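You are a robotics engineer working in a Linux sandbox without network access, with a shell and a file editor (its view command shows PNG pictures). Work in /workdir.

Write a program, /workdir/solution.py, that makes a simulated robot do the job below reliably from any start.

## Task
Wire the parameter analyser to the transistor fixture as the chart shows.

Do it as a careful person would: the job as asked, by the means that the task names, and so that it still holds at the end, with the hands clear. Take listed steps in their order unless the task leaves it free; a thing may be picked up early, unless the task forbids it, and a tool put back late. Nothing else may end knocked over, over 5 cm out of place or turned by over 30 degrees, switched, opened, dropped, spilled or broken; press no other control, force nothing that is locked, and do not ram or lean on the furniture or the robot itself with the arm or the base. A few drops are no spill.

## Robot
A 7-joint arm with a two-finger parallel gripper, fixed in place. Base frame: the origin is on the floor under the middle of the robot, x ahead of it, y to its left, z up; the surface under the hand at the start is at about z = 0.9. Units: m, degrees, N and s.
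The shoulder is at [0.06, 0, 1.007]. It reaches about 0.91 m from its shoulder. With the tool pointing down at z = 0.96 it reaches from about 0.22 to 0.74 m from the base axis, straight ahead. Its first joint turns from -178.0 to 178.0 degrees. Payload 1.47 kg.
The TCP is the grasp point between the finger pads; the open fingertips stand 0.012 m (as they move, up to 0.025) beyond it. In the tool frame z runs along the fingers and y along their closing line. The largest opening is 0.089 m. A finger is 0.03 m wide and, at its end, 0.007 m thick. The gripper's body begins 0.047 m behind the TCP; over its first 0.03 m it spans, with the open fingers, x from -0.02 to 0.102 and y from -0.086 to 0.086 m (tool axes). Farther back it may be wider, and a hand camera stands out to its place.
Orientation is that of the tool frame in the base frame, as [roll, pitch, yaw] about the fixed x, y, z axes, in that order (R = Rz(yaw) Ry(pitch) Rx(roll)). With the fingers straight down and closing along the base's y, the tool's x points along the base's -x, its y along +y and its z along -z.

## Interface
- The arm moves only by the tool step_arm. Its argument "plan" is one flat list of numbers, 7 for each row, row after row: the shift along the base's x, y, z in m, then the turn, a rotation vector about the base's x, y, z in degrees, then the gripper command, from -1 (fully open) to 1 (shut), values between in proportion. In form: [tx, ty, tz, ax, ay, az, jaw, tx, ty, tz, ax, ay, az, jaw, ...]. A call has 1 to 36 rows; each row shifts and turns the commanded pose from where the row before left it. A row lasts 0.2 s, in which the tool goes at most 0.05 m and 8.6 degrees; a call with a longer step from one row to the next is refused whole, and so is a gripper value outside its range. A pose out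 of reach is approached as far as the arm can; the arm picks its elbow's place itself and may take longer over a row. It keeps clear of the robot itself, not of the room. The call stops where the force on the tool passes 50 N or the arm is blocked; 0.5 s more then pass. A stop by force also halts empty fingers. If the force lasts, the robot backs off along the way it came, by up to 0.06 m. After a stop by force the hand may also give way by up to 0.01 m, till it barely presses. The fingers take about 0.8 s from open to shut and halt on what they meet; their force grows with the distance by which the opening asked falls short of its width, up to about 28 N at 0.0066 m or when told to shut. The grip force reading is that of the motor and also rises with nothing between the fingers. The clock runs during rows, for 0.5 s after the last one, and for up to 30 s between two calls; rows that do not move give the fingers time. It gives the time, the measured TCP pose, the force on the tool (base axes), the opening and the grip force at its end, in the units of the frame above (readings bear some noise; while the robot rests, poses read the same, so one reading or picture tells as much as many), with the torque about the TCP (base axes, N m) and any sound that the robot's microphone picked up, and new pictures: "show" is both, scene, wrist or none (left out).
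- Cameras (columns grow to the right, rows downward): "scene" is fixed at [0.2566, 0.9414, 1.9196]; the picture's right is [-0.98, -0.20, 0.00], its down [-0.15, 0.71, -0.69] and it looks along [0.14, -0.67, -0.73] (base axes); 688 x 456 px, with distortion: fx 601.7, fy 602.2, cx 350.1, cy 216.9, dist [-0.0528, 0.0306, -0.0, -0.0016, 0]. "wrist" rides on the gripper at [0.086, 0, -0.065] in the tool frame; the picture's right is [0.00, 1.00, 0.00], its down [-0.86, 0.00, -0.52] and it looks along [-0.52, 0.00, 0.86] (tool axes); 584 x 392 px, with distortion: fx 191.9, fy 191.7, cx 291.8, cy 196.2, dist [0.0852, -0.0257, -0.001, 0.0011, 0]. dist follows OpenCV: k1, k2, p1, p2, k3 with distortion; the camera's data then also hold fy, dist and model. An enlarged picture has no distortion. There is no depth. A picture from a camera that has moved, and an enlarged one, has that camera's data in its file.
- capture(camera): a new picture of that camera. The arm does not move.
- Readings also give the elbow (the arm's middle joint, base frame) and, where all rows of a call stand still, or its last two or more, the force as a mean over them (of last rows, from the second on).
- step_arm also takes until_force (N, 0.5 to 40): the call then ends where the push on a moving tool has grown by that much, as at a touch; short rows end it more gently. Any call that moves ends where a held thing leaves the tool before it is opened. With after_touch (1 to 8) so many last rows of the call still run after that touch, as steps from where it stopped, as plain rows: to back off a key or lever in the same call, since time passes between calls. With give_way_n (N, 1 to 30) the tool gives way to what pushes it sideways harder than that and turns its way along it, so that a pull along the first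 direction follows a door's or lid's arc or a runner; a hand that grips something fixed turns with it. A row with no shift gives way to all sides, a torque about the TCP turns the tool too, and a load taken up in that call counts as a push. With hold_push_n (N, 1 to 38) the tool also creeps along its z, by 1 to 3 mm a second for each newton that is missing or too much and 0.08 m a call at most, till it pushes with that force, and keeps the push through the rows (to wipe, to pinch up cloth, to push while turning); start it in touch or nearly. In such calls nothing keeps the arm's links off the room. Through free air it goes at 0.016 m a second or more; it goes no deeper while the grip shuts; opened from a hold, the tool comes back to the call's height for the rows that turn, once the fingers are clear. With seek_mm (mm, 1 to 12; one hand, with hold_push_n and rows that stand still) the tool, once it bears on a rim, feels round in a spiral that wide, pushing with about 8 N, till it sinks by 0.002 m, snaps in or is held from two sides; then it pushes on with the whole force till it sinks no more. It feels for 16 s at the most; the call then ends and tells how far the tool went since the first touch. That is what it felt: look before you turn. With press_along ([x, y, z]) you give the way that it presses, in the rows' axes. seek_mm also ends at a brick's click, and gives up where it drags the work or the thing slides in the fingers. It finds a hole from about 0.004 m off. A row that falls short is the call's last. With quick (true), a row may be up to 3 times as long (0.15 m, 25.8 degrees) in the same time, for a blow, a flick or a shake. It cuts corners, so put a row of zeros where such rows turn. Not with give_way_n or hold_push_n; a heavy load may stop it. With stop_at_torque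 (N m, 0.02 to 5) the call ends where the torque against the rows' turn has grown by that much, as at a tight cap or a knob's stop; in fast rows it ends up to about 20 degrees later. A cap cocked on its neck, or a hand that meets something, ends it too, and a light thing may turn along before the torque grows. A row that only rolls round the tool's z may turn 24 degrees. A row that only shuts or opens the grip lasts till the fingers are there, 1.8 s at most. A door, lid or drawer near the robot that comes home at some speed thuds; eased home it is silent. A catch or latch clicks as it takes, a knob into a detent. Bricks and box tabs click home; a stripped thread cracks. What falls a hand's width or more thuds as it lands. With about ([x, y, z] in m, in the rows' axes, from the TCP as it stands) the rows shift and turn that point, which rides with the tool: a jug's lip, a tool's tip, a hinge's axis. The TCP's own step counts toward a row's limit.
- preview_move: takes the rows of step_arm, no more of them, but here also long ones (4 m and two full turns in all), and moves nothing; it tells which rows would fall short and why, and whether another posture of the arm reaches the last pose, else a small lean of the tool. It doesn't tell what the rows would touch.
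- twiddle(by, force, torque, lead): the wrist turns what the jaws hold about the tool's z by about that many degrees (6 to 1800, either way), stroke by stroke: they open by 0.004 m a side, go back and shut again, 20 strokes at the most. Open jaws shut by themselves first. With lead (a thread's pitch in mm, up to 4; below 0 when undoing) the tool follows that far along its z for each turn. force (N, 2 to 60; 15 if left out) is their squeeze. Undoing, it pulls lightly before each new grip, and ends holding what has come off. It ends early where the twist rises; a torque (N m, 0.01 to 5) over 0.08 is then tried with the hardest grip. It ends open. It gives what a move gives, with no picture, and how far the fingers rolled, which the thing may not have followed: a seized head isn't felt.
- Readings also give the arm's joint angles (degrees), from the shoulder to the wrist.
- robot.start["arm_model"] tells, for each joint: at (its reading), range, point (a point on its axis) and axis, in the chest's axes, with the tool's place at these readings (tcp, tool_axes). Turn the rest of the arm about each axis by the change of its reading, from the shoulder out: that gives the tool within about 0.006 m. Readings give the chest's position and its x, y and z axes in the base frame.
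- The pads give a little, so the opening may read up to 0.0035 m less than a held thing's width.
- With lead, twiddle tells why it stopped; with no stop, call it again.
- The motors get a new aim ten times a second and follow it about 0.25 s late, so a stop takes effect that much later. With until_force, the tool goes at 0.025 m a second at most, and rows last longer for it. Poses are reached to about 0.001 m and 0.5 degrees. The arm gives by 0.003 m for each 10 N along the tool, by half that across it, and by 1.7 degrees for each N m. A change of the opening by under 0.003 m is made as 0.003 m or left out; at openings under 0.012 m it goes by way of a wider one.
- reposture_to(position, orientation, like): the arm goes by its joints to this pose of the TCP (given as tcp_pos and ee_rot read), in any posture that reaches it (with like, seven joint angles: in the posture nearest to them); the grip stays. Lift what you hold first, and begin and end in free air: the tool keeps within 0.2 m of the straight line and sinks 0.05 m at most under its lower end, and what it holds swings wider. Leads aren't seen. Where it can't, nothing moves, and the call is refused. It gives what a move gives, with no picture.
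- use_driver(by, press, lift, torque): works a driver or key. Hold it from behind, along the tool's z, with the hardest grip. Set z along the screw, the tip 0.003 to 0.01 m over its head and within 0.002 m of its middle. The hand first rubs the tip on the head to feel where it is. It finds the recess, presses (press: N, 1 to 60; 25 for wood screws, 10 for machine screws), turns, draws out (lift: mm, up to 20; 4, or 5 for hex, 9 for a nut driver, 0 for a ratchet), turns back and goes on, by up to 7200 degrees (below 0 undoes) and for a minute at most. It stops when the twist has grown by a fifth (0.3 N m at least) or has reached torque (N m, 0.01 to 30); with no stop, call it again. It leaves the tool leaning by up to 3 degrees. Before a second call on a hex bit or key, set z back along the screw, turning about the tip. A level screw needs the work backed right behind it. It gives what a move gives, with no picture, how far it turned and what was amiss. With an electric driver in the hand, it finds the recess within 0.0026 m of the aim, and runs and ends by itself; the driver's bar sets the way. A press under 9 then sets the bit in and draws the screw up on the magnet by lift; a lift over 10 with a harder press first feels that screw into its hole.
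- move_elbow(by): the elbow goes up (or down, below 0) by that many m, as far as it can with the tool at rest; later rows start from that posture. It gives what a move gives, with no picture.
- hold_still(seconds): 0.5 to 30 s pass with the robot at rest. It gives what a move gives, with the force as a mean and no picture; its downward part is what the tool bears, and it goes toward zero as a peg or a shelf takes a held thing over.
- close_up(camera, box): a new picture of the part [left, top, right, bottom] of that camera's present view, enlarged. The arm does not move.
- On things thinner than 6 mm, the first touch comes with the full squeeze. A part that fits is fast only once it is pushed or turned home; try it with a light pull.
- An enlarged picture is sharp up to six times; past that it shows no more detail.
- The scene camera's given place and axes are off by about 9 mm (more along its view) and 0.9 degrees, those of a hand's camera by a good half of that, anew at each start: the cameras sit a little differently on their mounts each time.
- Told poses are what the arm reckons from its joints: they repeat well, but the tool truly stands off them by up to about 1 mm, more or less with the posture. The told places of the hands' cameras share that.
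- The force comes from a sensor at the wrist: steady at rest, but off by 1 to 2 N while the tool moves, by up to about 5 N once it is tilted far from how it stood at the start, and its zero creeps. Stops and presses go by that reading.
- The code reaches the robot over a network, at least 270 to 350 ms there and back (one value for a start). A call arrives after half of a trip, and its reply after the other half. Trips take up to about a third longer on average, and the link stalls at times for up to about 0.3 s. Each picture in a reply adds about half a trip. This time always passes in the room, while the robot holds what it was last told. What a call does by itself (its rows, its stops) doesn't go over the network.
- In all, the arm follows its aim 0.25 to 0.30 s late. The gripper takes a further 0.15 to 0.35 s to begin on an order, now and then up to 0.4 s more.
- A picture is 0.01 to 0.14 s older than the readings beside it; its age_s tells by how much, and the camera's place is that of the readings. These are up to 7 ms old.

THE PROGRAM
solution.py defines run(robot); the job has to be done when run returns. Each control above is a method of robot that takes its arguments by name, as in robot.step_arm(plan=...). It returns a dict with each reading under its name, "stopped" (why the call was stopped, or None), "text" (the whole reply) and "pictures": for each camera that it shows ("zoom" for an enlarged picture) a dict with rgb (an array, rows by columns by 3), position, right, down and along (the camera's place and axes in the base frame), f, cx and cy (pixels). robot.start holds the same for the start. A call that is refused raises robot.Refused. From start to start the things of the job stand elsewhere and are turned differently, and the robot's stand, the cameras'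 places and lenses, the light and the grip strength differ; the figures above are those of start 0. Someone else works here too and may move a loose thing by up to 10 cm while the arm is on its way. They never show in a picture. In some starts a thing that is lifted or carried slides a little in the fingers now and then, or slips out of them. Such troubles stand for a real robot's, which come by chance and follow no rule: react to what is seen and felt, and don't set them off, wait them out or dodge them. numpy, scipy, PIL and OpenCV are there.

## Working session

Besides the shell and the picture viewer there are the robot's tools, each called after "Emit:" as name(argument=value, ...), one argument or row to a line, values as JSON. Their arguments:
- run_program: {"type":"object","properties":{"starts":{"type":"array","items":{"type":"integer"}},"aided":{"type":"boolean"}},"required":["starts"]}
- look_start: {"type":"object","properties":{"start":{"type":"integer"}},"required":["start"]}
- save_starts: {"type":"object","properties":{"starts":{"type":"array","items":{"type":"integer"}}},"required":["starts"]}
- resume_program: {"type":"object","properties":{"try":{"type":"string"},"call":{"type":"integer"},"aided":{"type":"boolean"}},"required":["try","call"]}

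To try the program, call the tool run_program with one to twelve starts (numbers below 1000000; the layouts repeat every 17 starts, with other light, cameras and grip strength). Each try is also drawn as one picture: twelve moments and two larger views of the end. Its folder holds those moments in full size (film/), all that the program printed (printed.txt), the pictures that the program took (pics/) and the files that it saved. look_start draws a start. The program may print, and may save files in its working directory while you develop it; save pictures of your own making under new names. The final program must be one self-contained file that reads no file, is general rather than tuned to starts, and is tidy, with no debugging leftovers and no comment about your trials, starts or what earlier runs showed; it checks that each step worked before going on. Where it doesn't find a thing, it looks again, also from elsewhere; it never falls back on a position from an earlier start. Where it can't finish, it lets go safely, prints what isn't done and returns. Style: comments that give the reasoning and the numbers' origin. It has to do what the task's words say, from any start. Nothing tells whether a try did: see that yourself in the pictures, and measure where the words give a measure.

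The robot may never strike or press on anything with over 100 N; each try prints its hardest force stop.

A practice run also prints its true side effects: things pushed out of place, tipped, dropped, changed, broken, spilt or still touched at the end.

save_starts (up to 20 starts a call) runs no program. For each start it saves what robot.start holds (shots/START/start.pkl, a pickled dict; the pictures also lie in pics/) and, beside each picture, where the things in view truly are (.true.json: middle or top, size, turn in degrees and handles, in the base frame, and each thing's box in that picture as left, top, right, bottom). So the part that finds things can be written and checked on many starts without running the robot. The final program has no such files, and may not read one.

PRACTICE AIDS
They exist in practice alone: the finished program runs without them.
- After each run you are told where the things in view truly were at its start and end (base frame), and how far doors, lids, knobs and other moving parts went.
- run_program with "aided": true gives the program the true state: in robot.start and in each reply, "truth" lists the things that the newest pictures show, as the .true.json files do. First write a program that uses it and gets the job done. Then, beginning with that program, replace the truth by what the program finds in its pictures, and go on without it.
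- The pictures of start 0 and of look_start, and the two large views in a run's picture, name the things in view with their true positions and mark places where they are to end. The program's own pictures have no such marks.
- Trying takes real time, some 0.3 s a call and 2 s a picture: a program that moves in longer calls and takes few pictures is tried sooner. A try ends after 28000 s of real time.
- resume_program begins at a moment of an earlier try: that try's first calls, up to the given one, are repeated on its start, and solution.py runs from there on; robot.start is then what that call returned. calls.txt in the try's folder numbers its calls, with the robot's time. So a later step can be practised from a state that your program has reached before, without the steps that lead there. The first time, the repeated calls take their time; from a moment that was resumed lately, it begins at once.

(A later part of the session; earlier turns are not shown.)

```bash
cd /workdir && cat src/e_plugs.py src/dev.py e_main.py src/j_main.py
```

```text
# ---------------------------------------------------------------- finding plugs

# A plug along its pin, from its middle: the relief's end, the body's two ends, the pin's tip.
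RELIEF_END, BODY_REAR, BODY_FRONT, PIN_TIP = -0.026, -0.0155, 0.0135, 0.028
PLUG_WIDTH, CORD_WIDTH = 0.013, 0.0036
# Hues (degrees) of the insulation, with the grey table as white, and how far each may stray.
HUES = {"red": (2, 13), "orange": (25, 13), "yellow": (52, 16), "green": (137, 35), "blue": (212, 25)}
COLOURS = (*HUES, "black", "white")


class Plug:
    """A plug that lies flat: its middle, the azimuth of its pin, and how well it matched."""

    def __init__(self, colour, centre, azimuth, score):
        self.colour, self.centre, self.azimuth, self.score = colour, centre, azimuth, score

    def point(self, along):
        return self.centre + along * heading(self.azimuth)

    def top(self):
        """Points of its upper side, for keeping the fingers off it."""
        across = heading(self.azimuth + 90) * PLUG_WIDTH / 2
        body = [self.point(along) + side * across for along in np.linspace(BODY_REAR, BODY_FRONT, 7) for side in (-1, 0, 1)]
        ends = [self.point(along) for along in (RELIEF_END, -0.021, 0.02, PIN_TIP)]
        return np.vstack([np.array(body) + UP * PLUG_WIDTH / 2, np.array(ends) + UP * 0.003])


def hue_and_chroma(tone):
    """These two stay as they are under a white highlight."""
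    x = tone[..., 0] - (tone[..., 1] + tone[..., 2]) / 2
    y = (tone[..., 1] - tone[..., 2]) * np.sqrt(3) / 2
    return np.degrees(np.arctan2(y, x)), np.hypot(x, y)


def ramp(values, zero_at, one_at):
    return np.clip((values - zero_at) / (one_at - zero_at), 0, 1)


class Patch:
    """A level patch as seen from above, pieced from views; tone is the colour over the table's."""

    def __init__(self, views, grid, hidden):
        self.grid = grid
        self.cell = float(np.linalg.norm(grid[0, 1] - grid[0, 0]))
        self.azimuth = azimuth_of(grid[0, 0] - grid[1, 0])
        self.tone = np.ones(grid.shape, np.float32)
        self.seen = np.zeros(grid.shape[:2], bool)
        for view in views:
            colours, seen = view.sample(grid)
            seen &= ~hidden(view, grid)
            if seen.sum() > 100:
                # Each picture has its own exposure. The table is most of its lighter half.
                light = colours[seen & (colours.sum(-1) >= np.median(colours[seen].sum(-1)))]
                self.tone[seen] = colours[seen] / np.percentile(light, 30, axis=0)
                self.seen |= seen
        # The table's own shading and glare: a median over 5 cm, more than any plug covers.
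        coarse = cv2.resize(self.tone, None, fx=self.cell / 0.004, fy=self.cell / 0.004, interpolation=cv2.INTER_AREA)
        coarse = cv2.medianBlur(np.uint8(np.clip(coarse * 150, 0, 255)), 13)
        self.ground = cv2.resize(np.float32(coarse) / 150, grid.shape[1::-1], interpolation=cv2.INTER_LINEAR)

    def paint(self, colour):
        """How much each cell has this colour: 1 on a lead, 0 on the table."""
        tone = cv2.GaussianBlur(self.tone, (0, 0), max(0.0005 / self.cell, 0.5))
        hue, chroma = hue_and_chroma(tone)
        saturation = chroma / tone.max(-1).clip(0.45)
        grey = ramp(saturation, 0.3, 0.18)
        if colour in HUES:
            middle, spread = HUES[colour]
            amount = ramp(np.abs(wrap(hue - middle)), spread, 0.6 * spread) * ramp(saturation, 0.15, 0.38)
        elif colour == "black":
            amount = grey * ramp(tone.mean(-1) / self.ground.mean(-1).clip(0.6), 0.78, 0.55)
        else:
            # White is only a seventh lighter than the table and a little warmer; the shadow
            # round it counts against the surroundings and so helps.
            step = tone - self.ground
            amount = grey * np.clip((step.mean(-1) + step[..., 0] - step[..., 2] - 0.04) / 0.18, -0.1, 1)
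        return np.float32(amount * self.seen)

    def anything(self):
        """How much each cell is covered by a lead of whatever colour."""
        return np.max([self.paint(colour) for colour in COLOURS], axis=0)

    def foreign(self, colour):
        """The points that are covered by leads of other colours."""
        own = ndimage.maximum_filter(self.paint(colour) > 0.2, 2 * int(0.001 / self.cell) + 1)
        return self.grid[(self.anything() > 0.7) & ~own]

    def shows_pin(self, plug):
        """Whether a thin line stands out ahead of a plug; shadows and glare have none."""
        offsets = level_grid(plug.point(0.021), plug.azimuth, 0.005, 0.007, 0.0005) - self.grid[0, 0]
        cells = [-offsets @ heading(self.azimuth + way) / self.cell for way in (0, 90)]
        profile = ndimage.map_coordinates(self.tone.mean(-1), cells, order=1, mode="nearest").mean(0)
        return np.abs(2 * profile[8:-8] - profile[5:-11] - profile[11:-5]).max() > 0.1


def plug_filter(cell, angle, blur):
    """Weights that sum to about 1 on a plug's paint; angle is the pin's, from the patch's top."""
    reach = int(0.044 / cell)
    down, right = cell * np.mgrid[-reach:reach + 1, -reach:reach + 1]
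    c, s = np.cos(np.radians(angle)), np.sin(np.radians(angle))
    along, aside = -down * c - right * s, np.abs(down * s - right * c)
    half = PLUG_WIDTH / 2

    def zone(rear, front, inner, outer):
        inside = np.minimum(np.minimum(along - rear, front - along), np.minimum(aside - inner, outer - aside))
        weights = np.clip(inside / cell + 0.5, 0, 1)
        return weights / weights.sum()

    body = zone(BODY_REAR, BODY_FRONT, -1, half) * 0.75
    # The relief and the cord share the body's colour and the pin doesn't: that tells the ends apart.
    cord = zone(RELIEF_END - 0.012, BODY_REAR, -1, 0.0025) * 0.25
    flanks = zone(BODY_REAR, BODY_FRONT, half + blur, half + blur + 0.004) * 0.7
    nose = zone(BODY_FRONT + blur, BODY_FRONT + blur + 0.008, -1, half) * 0.25
    shoulders = zone(BODY_REAR - blur - 0.008, BODY_REAR - blur, 0.0045, half + 0.003) * 0.2
    return np.float32(body + cord - flanks - nose - shoulders)


def find_plugs(patch, colour, blur, least=0.42):
    """The plugs of this colour in a patch, best first. blur is the doubt about their outline."""
    paint = patch.paint(colour)
    best, angles = np.full(paint.shape, -1.0), np.zeros(paint.shape)
    for angle in range(0, 360, 10):
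        score = cv2.filter2D(paint, -1, plug_filter(patch.cell, angle, blur), borderType=cv2.BORDER_CONSTANT)
        angles[score > best] = angle
        best = np.maximum(best, score)
    # A real plug lies on the light table, unlike a key of the keyboard.
    best *= ramp(patch.ground.mean(-1), 0.5, 0.65)
    # It also has a cord, unlike a stripe of floor tape. Gaps where other cords cross are bridged.
    pieces, _ = ndimage.label(ndimage.maximum_filter(paint > 0.3, 2 * int(0.003 / patch.cell) + 1), np.ones((3, 3)))
    tops = np.argwhere((best == ndimage.maximum_filter(best, int(0.025 / patch.cell))) & (best > least))
    plugs = []
    margin, slack = int(0.044 / patch.cell), int(np.ceil(0.003 / patch.cell))
    padded = np.pad(paint, margin + slack)
    for row, column in tops:
        window = padded[row:row + 2 * (margin + slack) + 1, column:column + 2 * (margin + slack) + 1]
        fits = [(peak(cv2.matchTemplate(window, plug_filter(patch.cell, angle, blur), cv2.TM_CCORR)), angle)
                for angle in angles[row, column] + np.arange(-9, 9.1, 1.5)]
        (down, right, _), angle = max(fits, key=lambda fit: fit[0][2])
        centre = grid_point(patch.grid, row + down - slack, column + right - slack)
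        extent = np.linalg.norm(patch.grid[pieces == pieces[row, column]] - centre, axis=1).max()
        score = best[row, column] * (1.0 if extent > 0.05 else 0.8)
        plugs.append(Plug(colour, centre, wrap(patch.azimuth + angle), float(score)))
    return sorted(plugs, key=lambda plug: -plug.score)


def find_cord(patch, colour):
    """Points on the middle line of this colour's cord where it runs fairly straight, and its azimuths."""
    paint = patch.paint(colour)
    half_width = cv2.distanceTransform(np.uint8(paint > 0.45), cv2.DIST_L2, 5) * patch.cell
    smooth = cv2.GaussianBlur(paint, (0, 0), 0.001 / patch.cell)
    # Squared, the gradients on a cord's two flanks agree; their mean gives its direction.
    square = (cv2.Sobel(smooth, -1, 1, 0) + 1j * cv2.Sobel(smooth, -1, 0, 1)) ** 2
    mean = ndimage.gaussian_filter(square, 0.006 / patch.cell)
    straight = np.abs(mean) > 0.8 * ndimage.gaussian_filter(np.abs(square), 0.006 / patch.cell)
    widest = ndimage.maximum_filter(half_width, 2 * int(0.003 / patch.cell) + 1)
    middle = straight & (half_width > 0.001) & (half_width > widest - 0.5 * patch.cell) & (widest < 0.0032)
    # Short pieces are glints or grain.
    pieces, count = ndimage.label(ndimage.maximum_filter(middle, 2 * int(0.003 / patch.cell) + 1), np.ones((3, 3)))
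    spans = [0.0] + [np.hypot(a.stop - a.start, b.stop - b.start) * patch.cell for a, b in ndimage.find_objects(pieces)]
    middle &= np.array(spans)[pieces] > 0.03
    return patch.grid[middle], patch.azimuth - np.degrees(np.angle(mean[middle])) / 2




# ---- dev only
_LOG = open('log.txt', 'w')
def log(*a):
    print(*a, file=_LOG, flush=True)
_CALLS = [0]
class _Proxy:
    def __init__(s, robot): s.r = robot; s.start = robot.start; s.Refused = robot.Refused
    def __getattr__(s, name):
        f = getattr(s.r, name)
        def call(**kw):
            _CALLS[0] += 1
            try: r = f(**kw)
            except s.r.Refused as e:
                log('   .', _CALLS[0], name, 'REFUSED', e); raise
            if 'tcp_pos' in r and name not in ('capture', 'close_up'):
                extra=[l for l in r['text'].split('\n') if l.split(':')[0] not in ('t','tcp_pos','ee_rot','wrist_force','moment','gripper_width','grip_force','joint angles','elbow','chest position','chest axes','mean force') and 'joints allow' not in l and not l.startswith('stopped') and 'picture' not in l]
                log('   .', _CALLS[0], name[:4], r['t'], r['tcp_pos'], 'F', r['wrist_force'], 'w', r['gripper_width'], 'q', [int(v) for v in r['joint angles']], (r['stopped'] or '')[:60], *extra, '[pic]' if r.get('pictures') else '')
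            else: log('   .', _CALLS[0], name, kw.get('camera'))
            return r
        return call
np.set_printoptions(precision=4, suppress=True, linewidth=200)
def scene_zoom(w, point, half=150):
    v = View(w.arm.robot.start['pictures']['scene']); u = v.project(point); H, W = v.rgb.shape[:2]; hv = half * H / W
    x = np.clip(u[0], half, W - half); y = np.clip(u[1], hv, H - hv)
    w.arm.robot.close_up(camera='scene', box=[int(x - half), int(y - hv), int(x + half), int(y + hv)])
import traceback
_run=run
_CAP=1750
class _Stop(BaseException): pass
_send=Arm.send
def _capped(self,rows,**o):
    if self.reply['t']>_CAP: raise _Stop()
    return _send(self,rows,**o)
Arm.send=_capped
def run(robot):
    try: _run(_Proxy(robot))
    except _Stop: print('CAP')
    except Exception: log(traceback.format_exc()); print('EXC')
# ---------------------------------------------------------------- the job

def wire_as_charted(worker):
    """Do the job; gives the connections (colour, box, socket) that are still open."""
    worker.survey()
    chart = read_chart(worker)
    log('CHART', chart)
    ends = [(colour, box, index) for colour, *sockets in chart for box, index in zip(worker.boxes, sockets)]
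    caught = worker.free_leads(ends)
    for _ in range(3):
        worker.wire(worker.in_order([end for end in ends if end[0] not in caught]))
        worker.overlook()
        for box in worker.boxes:
            for index in worker.inspect(box):
                del box.plugged[index]
        still_open = [(colour, box, index) for colour, box, index in ends if index not in box.plugged]
        if all(colour in caught for colour, _, _ in still_open):
            break
    return still_open


def run(robot):
    worker = Freer(Arm(robot))
    try:
        missing = [f"the {colour} lead is not in the {box.name}'s socket {index + 1} from the left"
                   for colour, box, index in wire_as_charted(worker)]
    except (Trouble, robot.Refused) as trouble:
        missing = [f"the wiring is unfinished, because {trouble}"]
    worker.withdraw()
    worker.go_over()
    print("Not done: " + "; ".join(missing) if missing else "All seven leads are wired as the chart shows.")
```

```bash
cd /workdir && cat src/f_handle.py
```

```text
# ---------------------------------------------------------------- handling leads on the table

# The hand takes a lying plug leaning this far toward its pin. Turned by a right angle, it then
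# leans 40 degrees the other way with the pin down, and the cord leaves freely beside the fingers.
PICK_TILT = 50
# The finger corner that is lowest in that lean, and the place along the plug where it goes.
FINGER_CORNER, CORNER_ALONG = np.array([-0.015, 0.0, 0.024]), -0.010
# What the opening reads with a plug gripped squarely, with one gripped anyhow, and with a cord.
SQUARE_HOLD, ANY_HOLD, CORD_HOLD = (0.0115, 0.0142), (0.010, 0.03), (0.0012, 0.0045)
# A free lead drags with under 1 N and the reading strays by 2 N; a box turns from 6 N on.
MOST_PULL = 4.5
# A plug nearer than this to the line of the boxes' faces may have its cord under their edge.
TUCKED = 0.04
# How far a plug can lie from the socket of its other end with some slack left in the 0.6 m cord.
TETHER = 0.48


class Grasp:
    """A way to take what lies at a point of the table: the hand leans by tilt toward the azimuth,
    is rolled about that direction, and sets its lowest corner down this far along from the point."""

    def __init__(self, point, azimuth, tilt=PICK_TILT, roll=0, opening=0.022, along=CORNER_ALONG):
        self.point, self.azimuth, self.tilt, self.roll = point, azimuth, tilt, roll
        self.opening, self.along = opening, along

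    def pose(self, height=0.0, point=None, swing=0.0):
        """The tool's pose at this height over the grasp, or over another point and swung round."""
        way = heading(self.azimuth + swing)
        axes = turn(way, self.roll) @ lean(self.azimuth + swing, self.tilt)
        # Rolled, one finger's outer edge meets the table first.
        height += (self.opening / 2 + 0.007) * abs(np.sin(np.radians(self.roll)))
        return (self.point if point is None else point) + self.along * way + UP * height - axes @ FINGER_CORNER, axes

    def meets(self, points, margin=0.0015):
        """Which of these points lie in the fingers or between them."""
        place, axes = self.pose()
        x, y, z = np.abs((points - place) @ axes[:, 0]), np.abs((points - place) @ axes[:, 1]), (points - place) @ axes[:, 2]
        return np.any([(x < wide + margin) & (y < outer + margin) & (z < end + margin)
                       for _, wide, _, outer, _, end in hand_blocks(self.opening)[:2]], axis=0)


class Handler(Bench):
    """Finds leads on the table, takes them up and lays them down. side is +1 for left, -1 for right."""

    def __init__(self, arm):
        super().__init__(arm)
        self.map = None
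        # What the last close look showed of the other leads: their plugs, and points of their cords.
        self.plugs_near, self.cords_near = [], np.zeros((0, 3))
        self.tried_places = []

    def on_table(self, point):
        return np.r_[point[:2], self.table]

    def room(self, points):
        """Level distance from the nearer box."""
        return np.min([box.outside(points) for box in self.boxes], axis=0)

    def in_front(self, points):
        """Distance in front of the line of the nearer box's face."""
        analyser, fixture = self.boxes
        return -BOX_FRONT - np.where(analyser.outside(points) < fixture.outside(points),
                                     analyser.local(points)[..., 0], fixture.local(points)[..., 0])

    def beyond(self, points):
        """Distance outward from the boxes' outer sides, below 0 within their span."""
        analyser, fixture = self.boxes
        return np.maximum(analyser.local(points)[..., 1], -fixture.local(points)[..., 1]) - BOX_HALF_WIDTH

    def seated_ends(self, colour):
        return [(box, index) for box in self.boxes for index, plugged in box.plugged.items() if plugged == colour]

    def tries(self, point):
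        """How often a lead has been taken at this point; if it lies there still, another way is due."""
        return sum(np.linalg.norm((point - place)[:2]) < 0.015 for place in self.tried_places)

    def clearance(self, pose, opening):
        """How far the hand in this pose keeps from the boxes and the plugs that stand in them."""
        points = pose[0] + np.vstack([block_points(block, 0.01) for block in hand_blocks(opening)]) @ pose[1].T
        gaps = []
        for box in self.boxes:
            over = box.local(points)[:, 2]
            gaps.append(np.maximum(box.outside(points), over).min())
            for index in box.plugged:
                aside = np.linalg.norm((points - box.socket(index))[:, :2], axis=1)
                gaps.append(np.maximum(aside - 0.009, over - STANDING_HEIGHT).min())
        return min(gaps)

    def can_go(self, *poses):
        return self.chain.strain(self.arm.joints, poses, self.table) < 1

    def stage(self, *poses):
        """Take, high over the bench, the posture from which these poses go best; True if there is one."""
        start = self.high_pose(azimuth_of(poses[0][1][:, 0]))
        strain, joints = self.chain.best_posture([start, *poses], self.table)
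        log('strain', strain)
        return strain < 1 and self.arm.reposture(*start, joints)

    def withdraw(self):
        """Let go and lift the hand clear of everything."""
        arm = self.arm
        if arm.opening == 0.0:
            arm.grip(arm.width + 0.011)
        arm.shift(UP * max(self.table + 0.24 - arm.place[2], 0.0))

    def persist(self, step, attempts):
        """Repeat a step until it goes through; True if it did."""
        for _ in range(attempts):
            try:
                step()
                return True
            except Trouble as trouble:
                log('TROUBLE', trouble)
                self.withdraw()
        return False

    # -------- looking

    def overlook(self, aside=0.0):
        """From above: check the boxes, and map the table with a sharper picture of each half."""
        self.arm.opening = 0.012
        self.go_over()
        self.arm.move(self.high_pose(self.azimuth, aside))
        view = self.arm.look()
        if self.follow_boxes(view):
            self.arm.move(self.high_pose(self.azimuth, aside))
            view = self.arm.look()
        level = UP * (self.table + PLUG_WIDTH / 2)
        halves = [self.arm.look_at([self.ahead * ahead + self.left * left * side + level
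                                    for ahead in (0.26, 0.68) for left in (-0.03, 0.57)]) for side in (1, -1)]
        self.map = Patch([view, *halves], level_grid(self.ahead * 0.5 + level, self.azimuth, 0.32, 0.62, 0.0015), self.hidden)

    def mapped_plugs(self, colour):
        """What the map shows of this colour's plugs in front of the boxes or beside them, best first."""
        # A stretch of cord scores about 0.5 and a plug over 0.7.
        return [plug for plug in find_plugs(self.map, colour, 0.002, 0.5) if plug.score > 0.5 and self.room(plug.centre) < 0.45
                and self.in_front(plug.centre) > -(BOX_FRONT + BOX_BACK) * (self.beyond(plug.centre) > 0)]

    def look_down(self, point, azimuth, half, then=()):
        """The table round a point from close above, in a posture that suits the poses to come; or None."""
        point = self.on_table(point) + UP * 0.008
        for toward, tilt, after in ((azimuth, 0, then), (azimuth, 0, ()), (self.azimuth, 0, ()), (self.azimuth, 25, ())):
            # The fingertips show just below the picture's middle, so the aim is a little short.
            aim = point - 0.012 * heading(toward)
            pose = camera_pose(aim - max(0.21, 2.2 * half) * lean(toward, tilt)[:, 2], toward, tilt)
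            if self.clearance(pose, 0.012) > 0.015 and self.stage(pose, *after) and self.arm.move(pose):
                grid = level_grid(point, toward, half, 1.45 * half, half / 120)
                return Patch([self.arm.look_at(grid[::len(grid) - 1, ::grid.shape[1] - 1])], grid, self.hidden)
        return None

    def plugs_in(self, patch, colour):
        """The plugs of this colour in a close look; black and white ones must show their pin."""
        return [plug for plug in find_plugs(patch, colour, 0.0007, 0.6 if colour in HUES else 0.5)
                if colour in HUES or patch.shows_pin(plug)]

    def is_tucked(self, plug):
        return self.in_front(plug.centre) < TUCKED and self.tries(plug.centre) < 3

    def locate(self, colour, side, then):
        """A lying plug of this colour, seen from close by, or None. A tucked one comes first, since
        pulling at its other end would jam it against a box; then the one on this side."""
        def merit(plug):
            return min(plug.score, 0.75) + 0.15 * side * (plug.centre @ self.left) + 0.2 * self.is_tucked(plug) * (plug.score > 0.6)

        for aside in (0.0, 0.2 * side, -0.2 * side):
            self.overlook(aside)
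            plugs = self.mapped_plugs(colour)
            log('rough', [(p.centre, round(p.azimuth, 1), round(p.score, 2)) for p in plugs[:4]])
            for rough in sorted(plugs, key=merit, reverse=True)[:3]:
                patch = self.look_down(rough.centre, rough.azimuth, 0.06, then(rough))
                found = [plug for plug in (self.plugs_in(patch, colour) if patch else [])
                         if np.linalg.norm(plug.centre - rough.centre) < 0.035]
                log('close', [(p.centre, round(p.azimuth, 1), round(p.score, 2)) for p in found[:2]])
                if found:
                    self.plugs_near = [plug for other in COLOURS for plug in self.plugs_in(patch, other)
                                       if np.linalg.norm(plug.centre - found[0].centre) > 0.008]
                    self.cords_near = patch.foreign(colour)
                    log('others', [(p.colour, p.centre, round(p.azimuth, 1), round(p.score, 2)) for p in self.plugs_near])
                    return found[0]
                self.withdraw()
        return None

    # -------- taking

    def feasible(self, grasp, then=()):
        tops = [np.c_[plug.top()[:, :2], np.minimum(plug.top()[:, 2], self.table + PLUG_WIDTH)] for plug in self.plugs_near]
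        return (self.clearance(grasp.pose(), grasp.opening) > 0.005 and not any(grasp.meets(top).any() for top in tops)
                and self.can_go(grasp.pose(0.07), grasp.pose(), *then))

    def crowding(self, grasp):
        """About how many millimetres of other leads' cords lie under the fingertips or between them."""
        points = self.cords_near * [1, 1, 0] + UP * (self.table + CORD_WIDTH)
        return len(np.unique(np.rint(points[grasp.meets(points)] * 1000), axis=0)) / (CORD_WIDTH * 1000)

    def plug_grasps(self, plug, firm):
        """Grasps of a plug, best first. One that lies skew to the fingers squares itself as they shut.
        A firm grasp is good for plugging in; the others hold less, but do to move the plug."""
        skews = (0, 10, -10, 20, -20, 30, -30)
        choices = (product([0], [PICK_TILT], [0], skews) if firm
                   else product((0, 180), (PICK_TILT, 30, 15, 0), (0, 10, -10, 15, -15, 20, -20), skews))
        for flip, tilt, roll, skew in sorted(choices, key=lambda c: c[0] / 180 - c[1] / 60 + abs(c[2]) / 4 + abs(c[3]) / 10):
            for opening in (0.022, 0.019):
                yield Grasp(self.on_table(plug.centre), plug.azimuth + flip + skew, tilt, roll, opening + 0.0004 * abs(skew))

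    def cord_grasp(self, colour, near, apart=0.0):
        """A pinch of this colour's cord as near to a point as there is room, but this far from it."""
        self.go_over()
        patch = self.look_down(near, self.azimuth, 0.11)
        if not patch:
            raise Trouble(f"the {colour} cord is out of reach")
        self.plugs_near, self.cords_near = [], patch.foreign(colour)
        choices = []
        for point, azimuth in list(zip(*find_cord(patch, colour)))[::6]:
            distance = np.linalg.norm((point - near)[:2])
            for flip in (0, 180) if distance > apart and self.room(point) > 0.02 else ():
                grasp = Grasp(self.on_table(point), azimuth + flip, 0, 0, 0.013, FINGER_CORNER[0])
                # Another cord under the fingertips would hold them off the table.
                choices.append((distance + 0.01 * min(self.crowding(grasp), 12) + 0.1 * self.tries(point)
                                + abs(wrap(grasp.azimuth - self.azimuth)) * 1e-4, grasp))
        for cost, grasp in sorted(choices, key=lambda choice: choice[0]):
            if self.feasible(grasp):
                log('cord grasp', grasp.point, grasp.azimuth, 'cost', cost, len(choices))
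                return grasp
        raise Trouble(f"there is no room to pinch the {colour} cord")

    def take(self, grasp, hold):
        """Feel for the table, shut the fingers and check the opening; gives the view at that moment."""
        arm = self.arm
        log('take', grasp.point, 'az', round(grasp.azimuth), 'tilt', grasp.tilt, 'roll', grasp.roll, 'open', grasp.opening, 'crowding', round(self.crowding(grasp), 1))
        self.tried_places.append(grasp.point)
        arm.opening = grasp.opening
        if arm.move(grasp.pose(0.07), grasp.pose(0.022)):
            arm.move(grasp.pose(-0.005), step=0.003, until_force=3)
        landed = (arm.tcp - grasp.pose()[0])[2]
        log('landed', round(landed * 1000, 1))
        # On a neighbouring cord the fingers still reach the plug; on a plug they don't.
        if landed < 0.007:
            # A cord that lies close beside the plug would come along, so the fingers shut above it.
            low = landed < 0.003 and hold is not CORD_HOLD
            over_cord = low and self.crowding(grasp) > 3
            arm.shift(UP * (0.0007 + CORD_WIDTH * over_cord))
            arm.grip(0.0, show="wrist")
            if arm.width > hold[1] and low and not over_cord:
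                arm.grip(grasp.opening)
                arm.shift(UP * CORD_WIDTH)
                arm.grip(0.0, show="wrist")
            log('width', arm.width)
            if hold[0] < arm.width < hold[1]:
                return View(arm.reply["pictures"]["wrist"], arm.mount)
        raise Trouble("the fingers did not get hold of the lead")

    def carry(self, *poses, step=0.025, **options):
        """Move with a lead in the fingers; True if nothing stopped the arm."""
        arrived = self.arm.move(*poses, step=step, **options)
        if self.arm.width < CORD_HOLD[0]:
            raise Trouble("the lead slipped out")
        return arrived

    def draw(self, *poses):
        """Carry a lead that may catch on something; False if it did, and then the pull is eased."""
        start = self.arm.place
        if self.carry(*poses, step=0.02, until_force=MOST_PULL):
            return True
        log('caught', self.arm.force, self.arm.tcp)
        back = (start - self.arm.place) * [1, 1, 0]
        self.arm.shift(back * 0.01 / max(np.linalg.norm(back), 0.01))
        return False

    def lay_down(self, grasp, point, swing=0.0):
        """Set the held lead down at a point, or short of it where its cord comes taut."""
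        self.draw(grasp.pose(0.03, point, swing))
        self.arm.shift(UP * (grasp.pose(-0.003)[0] - self.arm.place)[2], step=0.004, until_force=2.5)
        self.withdraw()

    # -------- making room

    def free_place(self, plug, azimuth):
        """The least cluttered place nearby for a plug that is to lie at this azimuth."""
        grid, cell = self.map.grid, self.map.cell
        down, right = cell * np.mgrid[-30:31, -30:31]
        c, s = np.cos(np.radians(azimuth - self.map.azimuth)), np.sin(np.radians(azimuth - self.map.azimuth))
        window = np.float32((np.abs(down * c + right * s) < 0.035) & (np.abs(down * s - right * c) < 0.02))
        cover = np.maximum(self.map.anything(), 0.3 * ~self.map.seen)
        clutter = cv2.filter2D(np.float32(cover), -1, window / window.sum())
        way = (grid - plug.centre) * [1, 1, 0]
        distance = np.linalg.norm(way, axis=-1)
        # The table is known to lie in front of the boxes and under the plug; the hand needs 9 cm.
        allowed = ((self.beyond(grid) < max(self.beyond(plug.centre), 0.04)) & (distance > 0.04)
                   & (self.in_front(grid) > 0.09) & (self.in_front(grid) < 0.24))
        for box, index in self.seated_ends(plug.colour):
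            allowed &= np.linalg.norm((grid - box.socket(index))[..., :2], axis=-1) < TETHER
        # Pushed backward, the cord would buckle and tip the plug.
        cost = 3 * clutter + distance + 1.5 * np.maximum(-way @ heading(azimuth), 0) + 10 * ~allowed
        return self.on_table(grid[np.unravel_index(np.argmin(cost), cost.shape)])

    def relocate(self, plug):
        """Move a plug to where the hand can take it firmly: by its body, or else by its cord."""
        # It lies best along the bench, pointing away from where the rest of its lead is.
        seated = [box for box, _ in self.seated_ends(plug.colour)]
        side = (1 if seated[0] is self.boxes[1] else -1) if seated else np.sign(wrap(plug.azimuth - self.azimuth))
        error = wrap(self.azimuth + 90 * side - plug.azimuth)
        swing = np.clip(error - np.clip(error, -15, 15), -75, 75)
        place = self.free_place(plug, plug.azimuth + swing)
        log('relocate to', place, 'swing', swing, 'failures', self.tries(plug.centre))
        for grasp in self.plug_grasps(plug, False) if self.tries(plug.centre) % 3 < 2 else ():
            if self.feasible(grasp, [grasp.pose(0.03, place, swing)]):
                self.take(grasp, ANY_HOLD)
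                # Straight out from the boxes first, so as not to cut a corner.
                out = grasp.point - self.ahead * max(0.06 - self.in_front(grasp.point), 0.0)
                self.draw(grasp.pose(0.006), grasp.pose(0.02, out))
                return self.lay_down(grasp, place, swing)
        self.withdraw()
        self.tried_places.append(plug.centre)
        grasp = self.cord_grasp(plug.colour, plug.point(-0.02), 0.035)
        self.take(grasp, CORD_HOLD)
        self.draw(grasp.pose(0.03))
        # The plug trails behind the pinch, so go on past the place by that much.
        way = (place - grasp.point) / np.linalg.norm(place - grasp.point)
        end = place + way * min(np.linalg.norm(grasp.point - plug.centre), 0.06)
        self.lay_down(grasp, end if 0.07 < self.in_front(end) < 0.27 else place)

    def haul(self, colour):
        """Draw a lead into the open by its cord, when its plug lies on a box or hangs off the table."""
        points = find_cord(self.map, colour)[0]
        middle = self.on_table(sum(box.point(-BOX_FRONT - 0.16, 0.0) for box in self.boxes) / 2)
        points = points[(self.room(points) > 0.03) & (np.linalg.norm(points - middle, axis=1) < 0.4)]
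        if not len(points):
            raise Trouble(f"the {colour} lead was not found")
        grasp = self.cord_grasp(colour, points[np.argmin(np.linalg.norm(points - middle, axis=1))])
        self.take(grasp, CORD_HOLD)
        # Lifting the bight takes up the cord from both sides; it stops where a seated end holds.
        self.draw(grasp.pose(0.3, middle))
        self.lay_down(grasp, middle)
```

```bash
cd /workdir && cat src/g_wire.py src/h_free.py
```

```text
# ---------------------------------------------------------------- plugging in

# Where the pin's tip stands in the tool frame after a firm grasp, and how deep it goes when seated.
USUAL_TIP, SEATED_DEPTH = np.array([0.0125, 0.0, 0.0495]), 0.0135
# A plug that runs true clicks home at 10 to 19 N. From about 34 N it slides in the fingers, and the
# bent arm would drive them onto the box; so a plug that resists is gripped anew, not forced.
PUSH_LIMITS = (19, 22, 26)
# The arm yields about half a millimetre for each newton; a little less is safe to correct by.
YIELD = np.array([0.00025, 0.00025, 0.00045])


class Wirer(Handler):
    """Takes plugs to their sockets."""

    def route(self, box, index, azimuth, tip):
        """Poses that bring a plug, taken at this azimuth, from the front to just over its socket."""
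        # Twenty degrees off square keep the last joint off its stop.
        axes = lean(box.azimuth + (160 if wrap(azimuth - self.azimuth) > 0 else -160), PICK_TILT - 90)
        over = box.socket(index) - axes @ tip
        return [(over + UP * 0.07 - heading(box.azimuth) * 0.12, axes), (over + UP * 0.07, axes), (over + UP * 0.014, axes)]

    def push(self, zero, limit, top=None):
        """Push down step by step: 'seated', 'stuck', or 'missed' if the pin stays at the top's height."""
        arm = self.arm
        square = arm.axes
        arm.shift(-UP * 0.022, step=0.003, until_force=2.5)
        touch, record, result, rocked = arm.tcp[2], [], "stuck", False
        for _ in range(18):
            # The arm bends under the push. Following the side force and undoing the turn keep the pin square.
            bent = Rotation.from_matrix(square @ arm.tool_axes.T).as_rotvec(degrees=True)
            if not rocked and (arm.force - zero)[2] > 13:
                # A pin that is a little askew binds; rocking it round lets it find its line.
                rocked, pivot = True, arm.place + arm.axes @ USUAL_TIP + UP * 0.006
                tilts = [turn(heading(way), 2.0) for way in range(0, 361, 45)] + [np.eye(3)]
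                arm.move(*[(pivot + tilt @ (arm.place - pivot), tilt @ arm.axes) for tilt in tilts], step=0.001)
                record.append('R')
            else:
                arm.send([np.r_[(arm.force - zero) * YIELD * [1, 1, 0] - UP * 0.0025, 0.8 * bent]])
            force, sunk = (arm.force - zero)[2], touch - arm.tcp[2]
            record.append(f"{((top or touch) - arm.tcp[2]) * 1000:.1f}:{force:.0f}({np.hypot(*(arm.force - zero)[:2]):.0f})")
            # In its socket the pin is 7 mm deep by the time that the force reaches 10 N.
            if "snap" in arm.heard or (top and force > 10 and top - arm.tcp[2] < 0.005):
                result = "missed"
                break
            if force > limit or sunk > SEATED_DEPTH + 0.006 or arm.width < SQUARE_HOLD[0]:
                break
        # Take the strain out of the arm, short of pulling at the plug.
        for _ in range(1 if result == "missed" and "snap" not in arm.heard else 2):
            arm.move((arm.place + (arm.force - zero - UP * 2) * YIELD, square), step=0.01)
        result = "seated" if "snap" in arm.heard else result
        log('push', result, *record)
        return result

    def bare_socket(self, box, index):
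        """From the hand over a socket: where that is, and whether it shows with no cord across it."""
        socket = box.socket(index)
        view = self.arm.look_at([socket + step * heading(box.azimuth + way) + UP * height
                                 for step, height in ((0.032, 0), (0, 0.045)) for way in range(0, 360, 90)])
        seen, score = spot_socket(view, socket, 0.004)
        # This slanting view is exact across the hand only.
        across = view.tool_axes[:, 1]
        log('hover score', round(score, 2), 'off', round((seen - socket) @ across * 1000, 1))
        return socket + across * ((seen - socket) @ across) * (score > 0.7), score > 0.85

    def seat(self, tip, box, index):
        """Get the plug that is held over a socket into it: 'seated', or what went wrong."""
        arm, axes, back = self.arm, self.arm.axes, heading(box.azimuth)
        # Between the pads the plug can be out of place only along the hand.
        along = np.cross(axes[:, 1], UP)
        along *= np.sign(along @ back)
        socket, bare = self.bare_socket(box, index)
        zero, arm.heard = arm.force, ""

        def pin_at(offset, height):
            return socket + offset + UP * height - axes @ tip, axes

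        # A touch on the top tells how far the pin reaches; a plug that has slid far is taken anew.
        self.carry(pin_at(back * 0.018, 0.009))
        arm.move(pin_at(back * 0.018, -0.008), step=0.002, until_force=3)
        longer = (arm.tcp - pin_at(back * 0.018, 0.0)[0])[2]
        log('touch', round(longer * 1000, 1))
        if not -0.005 < longer < 0.007:
            return "it sits badly in the fingers"
        tip = tip - UP @ axes * longer
        result = None
        for sweep in (-0.04, 0.022, -0.04):
            # A cord over the socket keeps the plug from seating; the pin brushes it aside.
            if result or not bare:
                self.carry(pin_at(-back * np.sign(sweep) * 0.018, 0.006), pin_at(-back * np.sign(sweep) * 0.018, 0.0015), step=0.005)
                self.carry(pin_at(back * sweep, 0.0015), step=0.005, until_force=4)
                self.carry((arm.place + UP * 0.005, axes), pin_at(0.0, 0.014), step=0.01)
                log('swept', sweep)
                bare = self.bare_socket(box, index)[1]
                if not (bare or result or sweep > 0):
                    continue
            for offset in (0, 0.003, -0.003, 0.006, -0.006, 0.009, -0.009):
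                self.carry((arm.place * [1, 1, 0] + pin_at(0.0, 0.006)[0] * UP, axes), pin_at(along * offset, 0.006), step=0.01)
                result = self.push(zero, PUSH_LIMITS[0], pin_at(0.0, 0.0)[0][2])
                if result != "missed":
                    break
            for limit in PUSH_LIMITS[1:]:
                if result == "stuck" and arm.width > SQUARE_HOLD[0]:
                    # Let go, the plug stands up straight in its socket.
                    arm.look_at(socket + UP * np.array([[-0.008], [0.05]]))
                    arm.grip(0.021)
                    tip = USUAL_TIP
                    arm.move(pin_at(0.0, 0.004 - SEATED_DEPTH), step=0.005)
                    arm.grip(0.0)
                    result = self.push(zero, limit)
            if result != "stuck":
                break
            self.carry((arm.place + UP * 0.02, axes), step=0.004)
        return result

    def insert(self, grasp, tip, box, index):
        """Seat the held plug in its socket and leave it there; if it won't go, lay it back."""
        arm = self.arm
        route = self.route(box, index, grasp.azimuth, tip)
        axes, result = route[0][1], "the lead is caught"
        if self.draw(grasp.pose(0.04), *route) and arm.width < SQUARE_HOLD[1]:
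            result = self.seat(tip, box, index)
        if result == "seated":
            arm.grip(0.024)
            arm.move((arm.place - axes[:, 2] * 0.05, axes), (arm.place - axes[:, 2] * 0.11 + UP * 0.09, axes))
            return
        arm.look_at(arm.tcp + arm.tool_axes @ tip + UP * np.array([[-0.02], [0.04]]))
        if self.in_front(arm.place) < 0.07 and arm.place[2] > box.centre[2]:
            self.carry((arm.place * [1, 1, 0] + route[1][0] * UP, arm.axes), route[0], step=0.01)
        self.lay_down(grasp, grasp.point)
        raise Trouble(f"the plug did not go into the {box.name}: {result}")

    def connect(self, colour, box, index):
        """One attempt to get one of this lead's plugs into a socket, or at least nearer to that."""
        def onward(grasp):
            return [grasp.pose(0.04), *self.route(box, index, grasp.azimuth, USUAL_TIP)]

        def foreseen(plug):
            grasp = next(self.plug_grasps(plug, True))
            return [grasp.pose(), *onward(grasp)]

        plug = self.locate(colour, 1 if box is self.boxes[0] else -1, foreseen)
        if not plug:
            return self.haul(colour)
        ready = not (self.is_tucked(plug) or self.tries(plug.centre) % 4)
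        grasp = next((grasp for grasp in self.plug_grasps(plug, True) if ready and self.feasible(grasp, onward(grasp))), None)
        if not grasp:
            return self.relocate(plug)
        view = self.take(grasp, SQUARE_HOLD)
        tip = grasp.point + PIN_TIP * heading(grasp.azimuth) + UP * PLUG_WIDTH / 2
        tip = (tip - view.tcp) @ view.tool_axes * [1, 0, 1]
        log('tip', tip * 1000)
        self.insert(grasp, tip, box, index)
        box.plugged[index] = colour

    def wire(self, ends):
        """Make these connections (colour, box, socket) in turn; one that keeps resisting is left open."""
        for colour, box, index in ends:
            for _ in range(8):
                if index not in box.plugged:
                    log('=====', colour, box.name, index)
                    self.persist(lambda: self.connect(colour, box, index), 1)

    def in_order(self, ends):
        """The connections lead by lead, from the boxes outward, so that no loose lead gets buried."""
        self.overlook()
        plugs = {colour: self.mapped_plugs(colour)[:2] for colour in COLOURS}

        def rank(end):
            colour, box, index = end
            places = np.array([plug.centre for plug in plugs[colour]] or [np.zeros(3)])
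            # The end goes first that drags the other plug the least.
            return (not self.seated_ends(colour), self.in_front(places).mean(), colour,
                    np.linalg.norm(places - box.socket(index), axis=1).max())

        return sorted(ends, key=rank)

    def stands(self, view, box, index, colour):
        """Whether a view from the front shows a plug of this colour upright in a socket."""
        ahead, left = heading(box.azimuth), heading(box.azimuth + 90)
        face = (box.socket(index) - ahead * PLUG_WIDTH / 2 + UP * np.linspace(0.003, 0.026, 24)[:, None, None]
                + left * np.linspace(-0.004, 0.004, 9)[:, None])
        table = level_grid(self.on_table(box.point(-BOX_FRONT - 0.01, 0.0)), box.azimuth, 0.004, BOX_HALF_WIDTH, 0.004)
        tone = view.sample(face)[0] / np.median(view.sample(table)[0], axis=(0, 1))
        hue, chroma = hue_and_chroma(tone)
        coloured = chroma > 0.3 * tone.max(-1).clip(0.45)
        if colour in HUES:
            right = coloured & (np.abs(wrap(hue - HUES[colour][0])) < HUES[colour][1])
        else:
            right = ~coloured & ((tone.mean(-1) < 0.55) if colour == "black" else (tone.mean(-1) > 0.9))
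        bare = spot_socket(view, box.socket(index), 0.002)[1]
        log('stands', box.name, index, colour, round(right.mean(), 2), round(bare, 2), np.median(tone, axis=(0, 1)))
        # A box's top can pass for white or blue, but then its socket shows too.
        return right.mean() > 0.4 and bare < 0.85

    def inspect(self, box):
        """The sockets in which the plug is no longer seen; cords may hide one, so look from three sides."""
        doubtful = dict(box.plugged)
        self.go_over()
        for aside in (0.0, 0.1, -0.1):
            if doubtful:
                self.arm.move(camera_pose(box.point(-0.22, aside) + UP * 0.24, box.azimuth, 28))
                view = self.arm.look_at(np.vstack([box.corners(), self.on_table(box.point(-BOX_FRONT - 0.02, 0.0))]))
                doubtful = {index: colour for index, colour in doubtful.items() if not self.stands(view, box, index, colour)}
        return list(doubtful)


# ---------------------------------------------------------------- a cord that is caught under a box

# The boxes stand on four low feet, this far in from the corners. A cord that runs behind a front
# foot can't be drawn out, since its plug is thicker than the gap under the box. So the box is
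# tipped on its rear feet and slid back until its front feet have stepped over the cord.
FOOT_INSET = 0.02
FOOT_ASIDE = BOX_HALF_WIDTH - FOOT_INSET
WHEELBASE = BOX_BACK - FOOT_INSET
# Tipped by this many degrees, a box rests on its rear edge too. Then it slides without jerks.
STEP_TILT = 15
# The handle is a plug in the middle socket, held high on its body at this place between the pads.
HANDLE_HEIGHT, HANDLE_PAD = 0.023, np.array([0.0, 0.0, 0.012])
# Lift alone would take about what a seated plug holds, 14 N. So the pads face nearly fore and aft,
# and add a tipping moment by turning ahead of the box by the plug's play in its socket (degrees).
HANDLE_SWING, HANDLE_LEAN, HANDLE_PLAY = 60, 30, 6
# A box of 34 N slides under 20 N; much more means that it has met something.
MOST_DRAG = 30


class Freer(Wirer):
    """Frees a lead that is caught under a box."""

    def plugs_beside(self, box, side):
        """The plugs on the table at this side of a box, best first."""
        self.go_over()
        patch = self.look_down(box.point(-0.03, side * (BOX_HALF_WIDTH + 0.05)), self.azimuth, 0.11)
        plugs = [plug for colour in COLOURS for plug in find_plugs(patch, colour, 0.001, 0.55)] if patch else []
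        log('beside', [(p.colour, box.local(p.centre)[:2], round(p.azimuth, 1), round(p.score, 2)) for p in plugs])
        return sorted(plugs, key=lambda plug: -plug.score)

    def caught_plug(self, box, side):
        """A plug at this side of a box whose cord runs under the box, or None."""
        for plug in self.plugs_beside(box, side):
            if (box.local(plug.centre)[0] > -BOX_FRONT and box.outside(plug.centre) > 0.012
                    and min(box.outside(plug.point(along)) for along in (-0.06, -0.1, -0.14)) < -0.005):
                return plug
        return None

    def track(self, box, shift):
        """Measure a box from the hand that holds it, after that has moved by this much."""
        view = self.arm.look()
        box.pose[:3] += shift
        guess = box.pose.copy()
        # The plug swivels in its socket, so the hand doesn't know how the box has turned.
        for swing in (0, 6, -6, 12, -12):
            box.pose = guess + [0, 0, 0, swing, 0]
            sightings = [seen for seen in sightings_in(view, self.boxes, 0.008) if self.boxes[seen[1]] is box]
            if len(sightings) > 1:
                adjust(sightings, self.boxes, self.arm.mount, False)
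                return
        box.pose = guess
        log('unseen')

    def slide(self, box, side, goal, tilt):
        """Slide a box to a goal pose by the plug in its middle socket, tipped by this much."""
        arm, level = self.arm, box.centre[2]
        back, left = heading(box.azimuth), heading(box.azimuth + 90)
        square = lean(box.azimuth + side * HANDLE_SWING, HANDLE_LEAN)
        across_pads = side * heading(box.azimuth + side * HANDLE_SWING)
        handle = box.centre + UP * HANDLE_HEIGHT

        def arc(angle, height):
            """How tipping moves a point at this height over the sockets."""
            lever = UP * (box.height + height) - back * WHEELBASE
            return turn(left, angle) @ lever - lever

        def hand(point, angle=0.0, lead=0.0):
            """The tool's pose on a handle that would be at this point if the box stood flat."""
            axes = turn(left, angle) @ turn(across_pads, lead) @ square
            return point + arc(angle, HANDLE_HEIGHT) - axes @ HANDLE_PAD, axes

        def held():
            return arm.tcp + arm.tool_axes @ HANDLE_PAD

        def tipped():
            return np.degrees(max(box.centre[2] - level, 0.0) / WHEELBASE) * (tilt > 0)

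        approach = [hand(handle - square[:, 2] * 0.06 + UP * 0.07), hand(handle - square[:, 2] * 0.06)]
        if not self.stage(*approach, hand(handle), hand(goal[:3] + UP * HANDLE_HEIGHT, tilt)):
            raise Trouble(f"the {box.name} is out of reach")
        arm.opening = 0.032
        if not (arm.move(*approach) and arm.move(hand(handle), step=0.005, until_force=6)):
            raise Trouble(f"the way to the {box.name} is blocked")
        zero, arm.heard = arm.force, ""
        arm.grip(0.0)
        last, aim = held(), handle.copy()
        log('handle', arm.width, (arm.force - zero).round(1))
        try:
            if not ANY_HOLD[0] < arm.width < ANY_HOLD[1]:
                raise Trouble(f"the plug in the {box.name} was not gripped")
            if tilt:
                # The arm gives a few millimetres under the load.
                aim += back * 0.003 + UP * 0.002
                arm.move(hand(aim, 0, HANDLE_PLAY), hand(aim, tilt / 2, HANDLE_PLAY), hand(aim, tilt, HANDLE_PLAY / 2), step=0.0015)
            for _ in range(30):
                self.track(box, held() - last)
                last, load = held(), zero - arm.force
                missing = (goal[:3] - box.centre + arc(tipped(), 0.0)) * [1, 1, 0]
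                log('go', 'miss', (missing[:2] * 1000).round(1), 'tipped', round(tipped(), 1), 'hand', round((last - handle)[2] * 1000, 1), 'yaw', round(box.azimuth - goal[3], 1),
                    'load', load.round(1), 'w', arm.width, arm.heard)
                if "pop" in arm.heard or np.linalg.norm(load) > MOST_DRAG:
                    raise Trouble("the plug came out" if "pop" in arm.heard else f"the {box.name} is stuck")
                if tipped() < 0.35 * tilt:
                    raise Trouble(f"the {box.name} did not tip")
                if missing @ back * np.sign((goal[:3] - handle) @ back) < 0.003:
                    return
                if tilt:
                    # On its rear feet the box steers like a trailer that is pushed by its drawbar.
                    steer = -1.5 * WHEELBASE * np.radians(goal[3] - box.azimuth) / max(missing @ back, 0.015)
                    aim += min(missing @ back, 0.006) * (heading(box.azimuth) + heading(box.azimuth + 90) * np.clip(steer, -0.6, 0.6))
                else:
                    aim += missing * min(0.012 / np.linalg.norm(missing), 1)
                arm.move(hand(aim, tilt, HANDLE_PLAY / 2 * (tilt > 0)), step=0.003)
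            raise Trouble(f"the {box.name} did not get there")
        finally:
            # However far the box has come, set it down there and take the strain out of the arm.
            angle = tipped()
            box.pose[:3] -= arc(angle, 0.0)
            aim = held() - arc(angle, HANDLE_HEIGHT)
            arm.move(hand(aim, angle / 2), hand(aim), step=0.002)
            for _ in range(3):
                log('ease', (arm.force - zero).round(1), arm.heard)
                if np.linalg.norm(arm.force - zero) > 4:
                    arm.shift((arm.force - zero) * YIELD)
            arm.grip(0.032)
            arm.move((arm.place - square[:, 2] * 0.06, square), (arm.place - square[:, 2] * 0.06 + UP * 0.08, square))
            self.overlook()
            self.measure(box, box.pose)

    def lies_in_front(self, box, colour):
        """Whether this cord is seen to pass in front of a box's left and of its right front foot."""
        self.go_over()
        self.face(self.on_table(box.point(-BOX_FRONT, 0.0)), self.azimuth, 25, 0.3)
        grid = level_grid(self.on_table(box.point(-BOX_FRONT - 0.05, 0.0)) + UP * 0.002, box.azimuth, 0.05, BOX_HALF_WIDTH + 0.02, 0.0008)
        patch = Patch([self.arm.look_at(grid[::len(grid) - 1, ::grid.shape[1] - 1])], grid, lambda view, points: box.outside(points) < 0.001)
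        found = (patch.paint(colour) > 0.4).any(axis=0)
        across = box.local(grid[0])[:, 1]
        shares = np.array([found[np.abs(across - side * FOOT_ASIDE) < 0.02].mean() for side in (1, -1)])
        log('in front', shares)
        return shares > 0.7

    def step_over(self, box, side, plug, handle):
        """Step a box back over the cord of this plug and slide it home again; True if the cord is free."""
        home = box.pose.copy()
        # A lead lies nearly straight. Each foot goes so far that its line shows in front of the box.
        near, far = box.local(np.array([plug.centre, plug.point(-0.3)]))
        line = near[0] + (np.array([FOOT_ASIDE, -FOOT_ASIDE]) - near[1]) * (far[0] - near[0]) / (far[1] - near[1])
        steps = np.clip(line + BOX_FRONT + 0.008, 0.02, 0.09)

        def move_box(steps, tilt):
            goal = home + np.r_[heading(home[3]) * steps.mean(), np.degrees((steps[1] - steps[0]) / (2 * FOOT_ASIDE)), 0]
            log('===== slide', steps, tilt)
            self.wire([handle])
            if handle[2] in box.plugged:
                self.slide(box, side, goal, tilt)

        feet = np.array([FOOT_ASIDE, -FOOT_ASIDE])
        for _ in range(4):
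            # A box that stops short may have gone far enough, so the cord decides.
            self.persist(lambda: move_box(steps, STEP_TILT), 1)
            clear = self.lies_in_front(box, plug.colour)
            if clear.all():
                break
            steps = (box.point(0.0, feet) - box.point(0.0, feet, home)) @ heading(home[3]) + np.where(clear, 0.006, 0.018)
        # On the way home the feet push the cord ahead of them; going a little too far leaves it in the open.
        for back in (-0.015, 0.015):
            self.persist(lambda: move_box(np.full(2, back), 0), 3)
        return clear.all()

    def free_leads(self, ends):
        """Free any lead that runs under a box from its outer side; gives the colours that stay caught."""
        caught = []
        for box, side in zip(self.boxes, (1, -1)):
            plug = self.caught_plug(box, side)
            if plug and not self.step_over(box, side, plug, next(end for end in ends if end[1:] == (box, SOCKETS // 2))):
                caught.append(plug.colour)
        return caught
```

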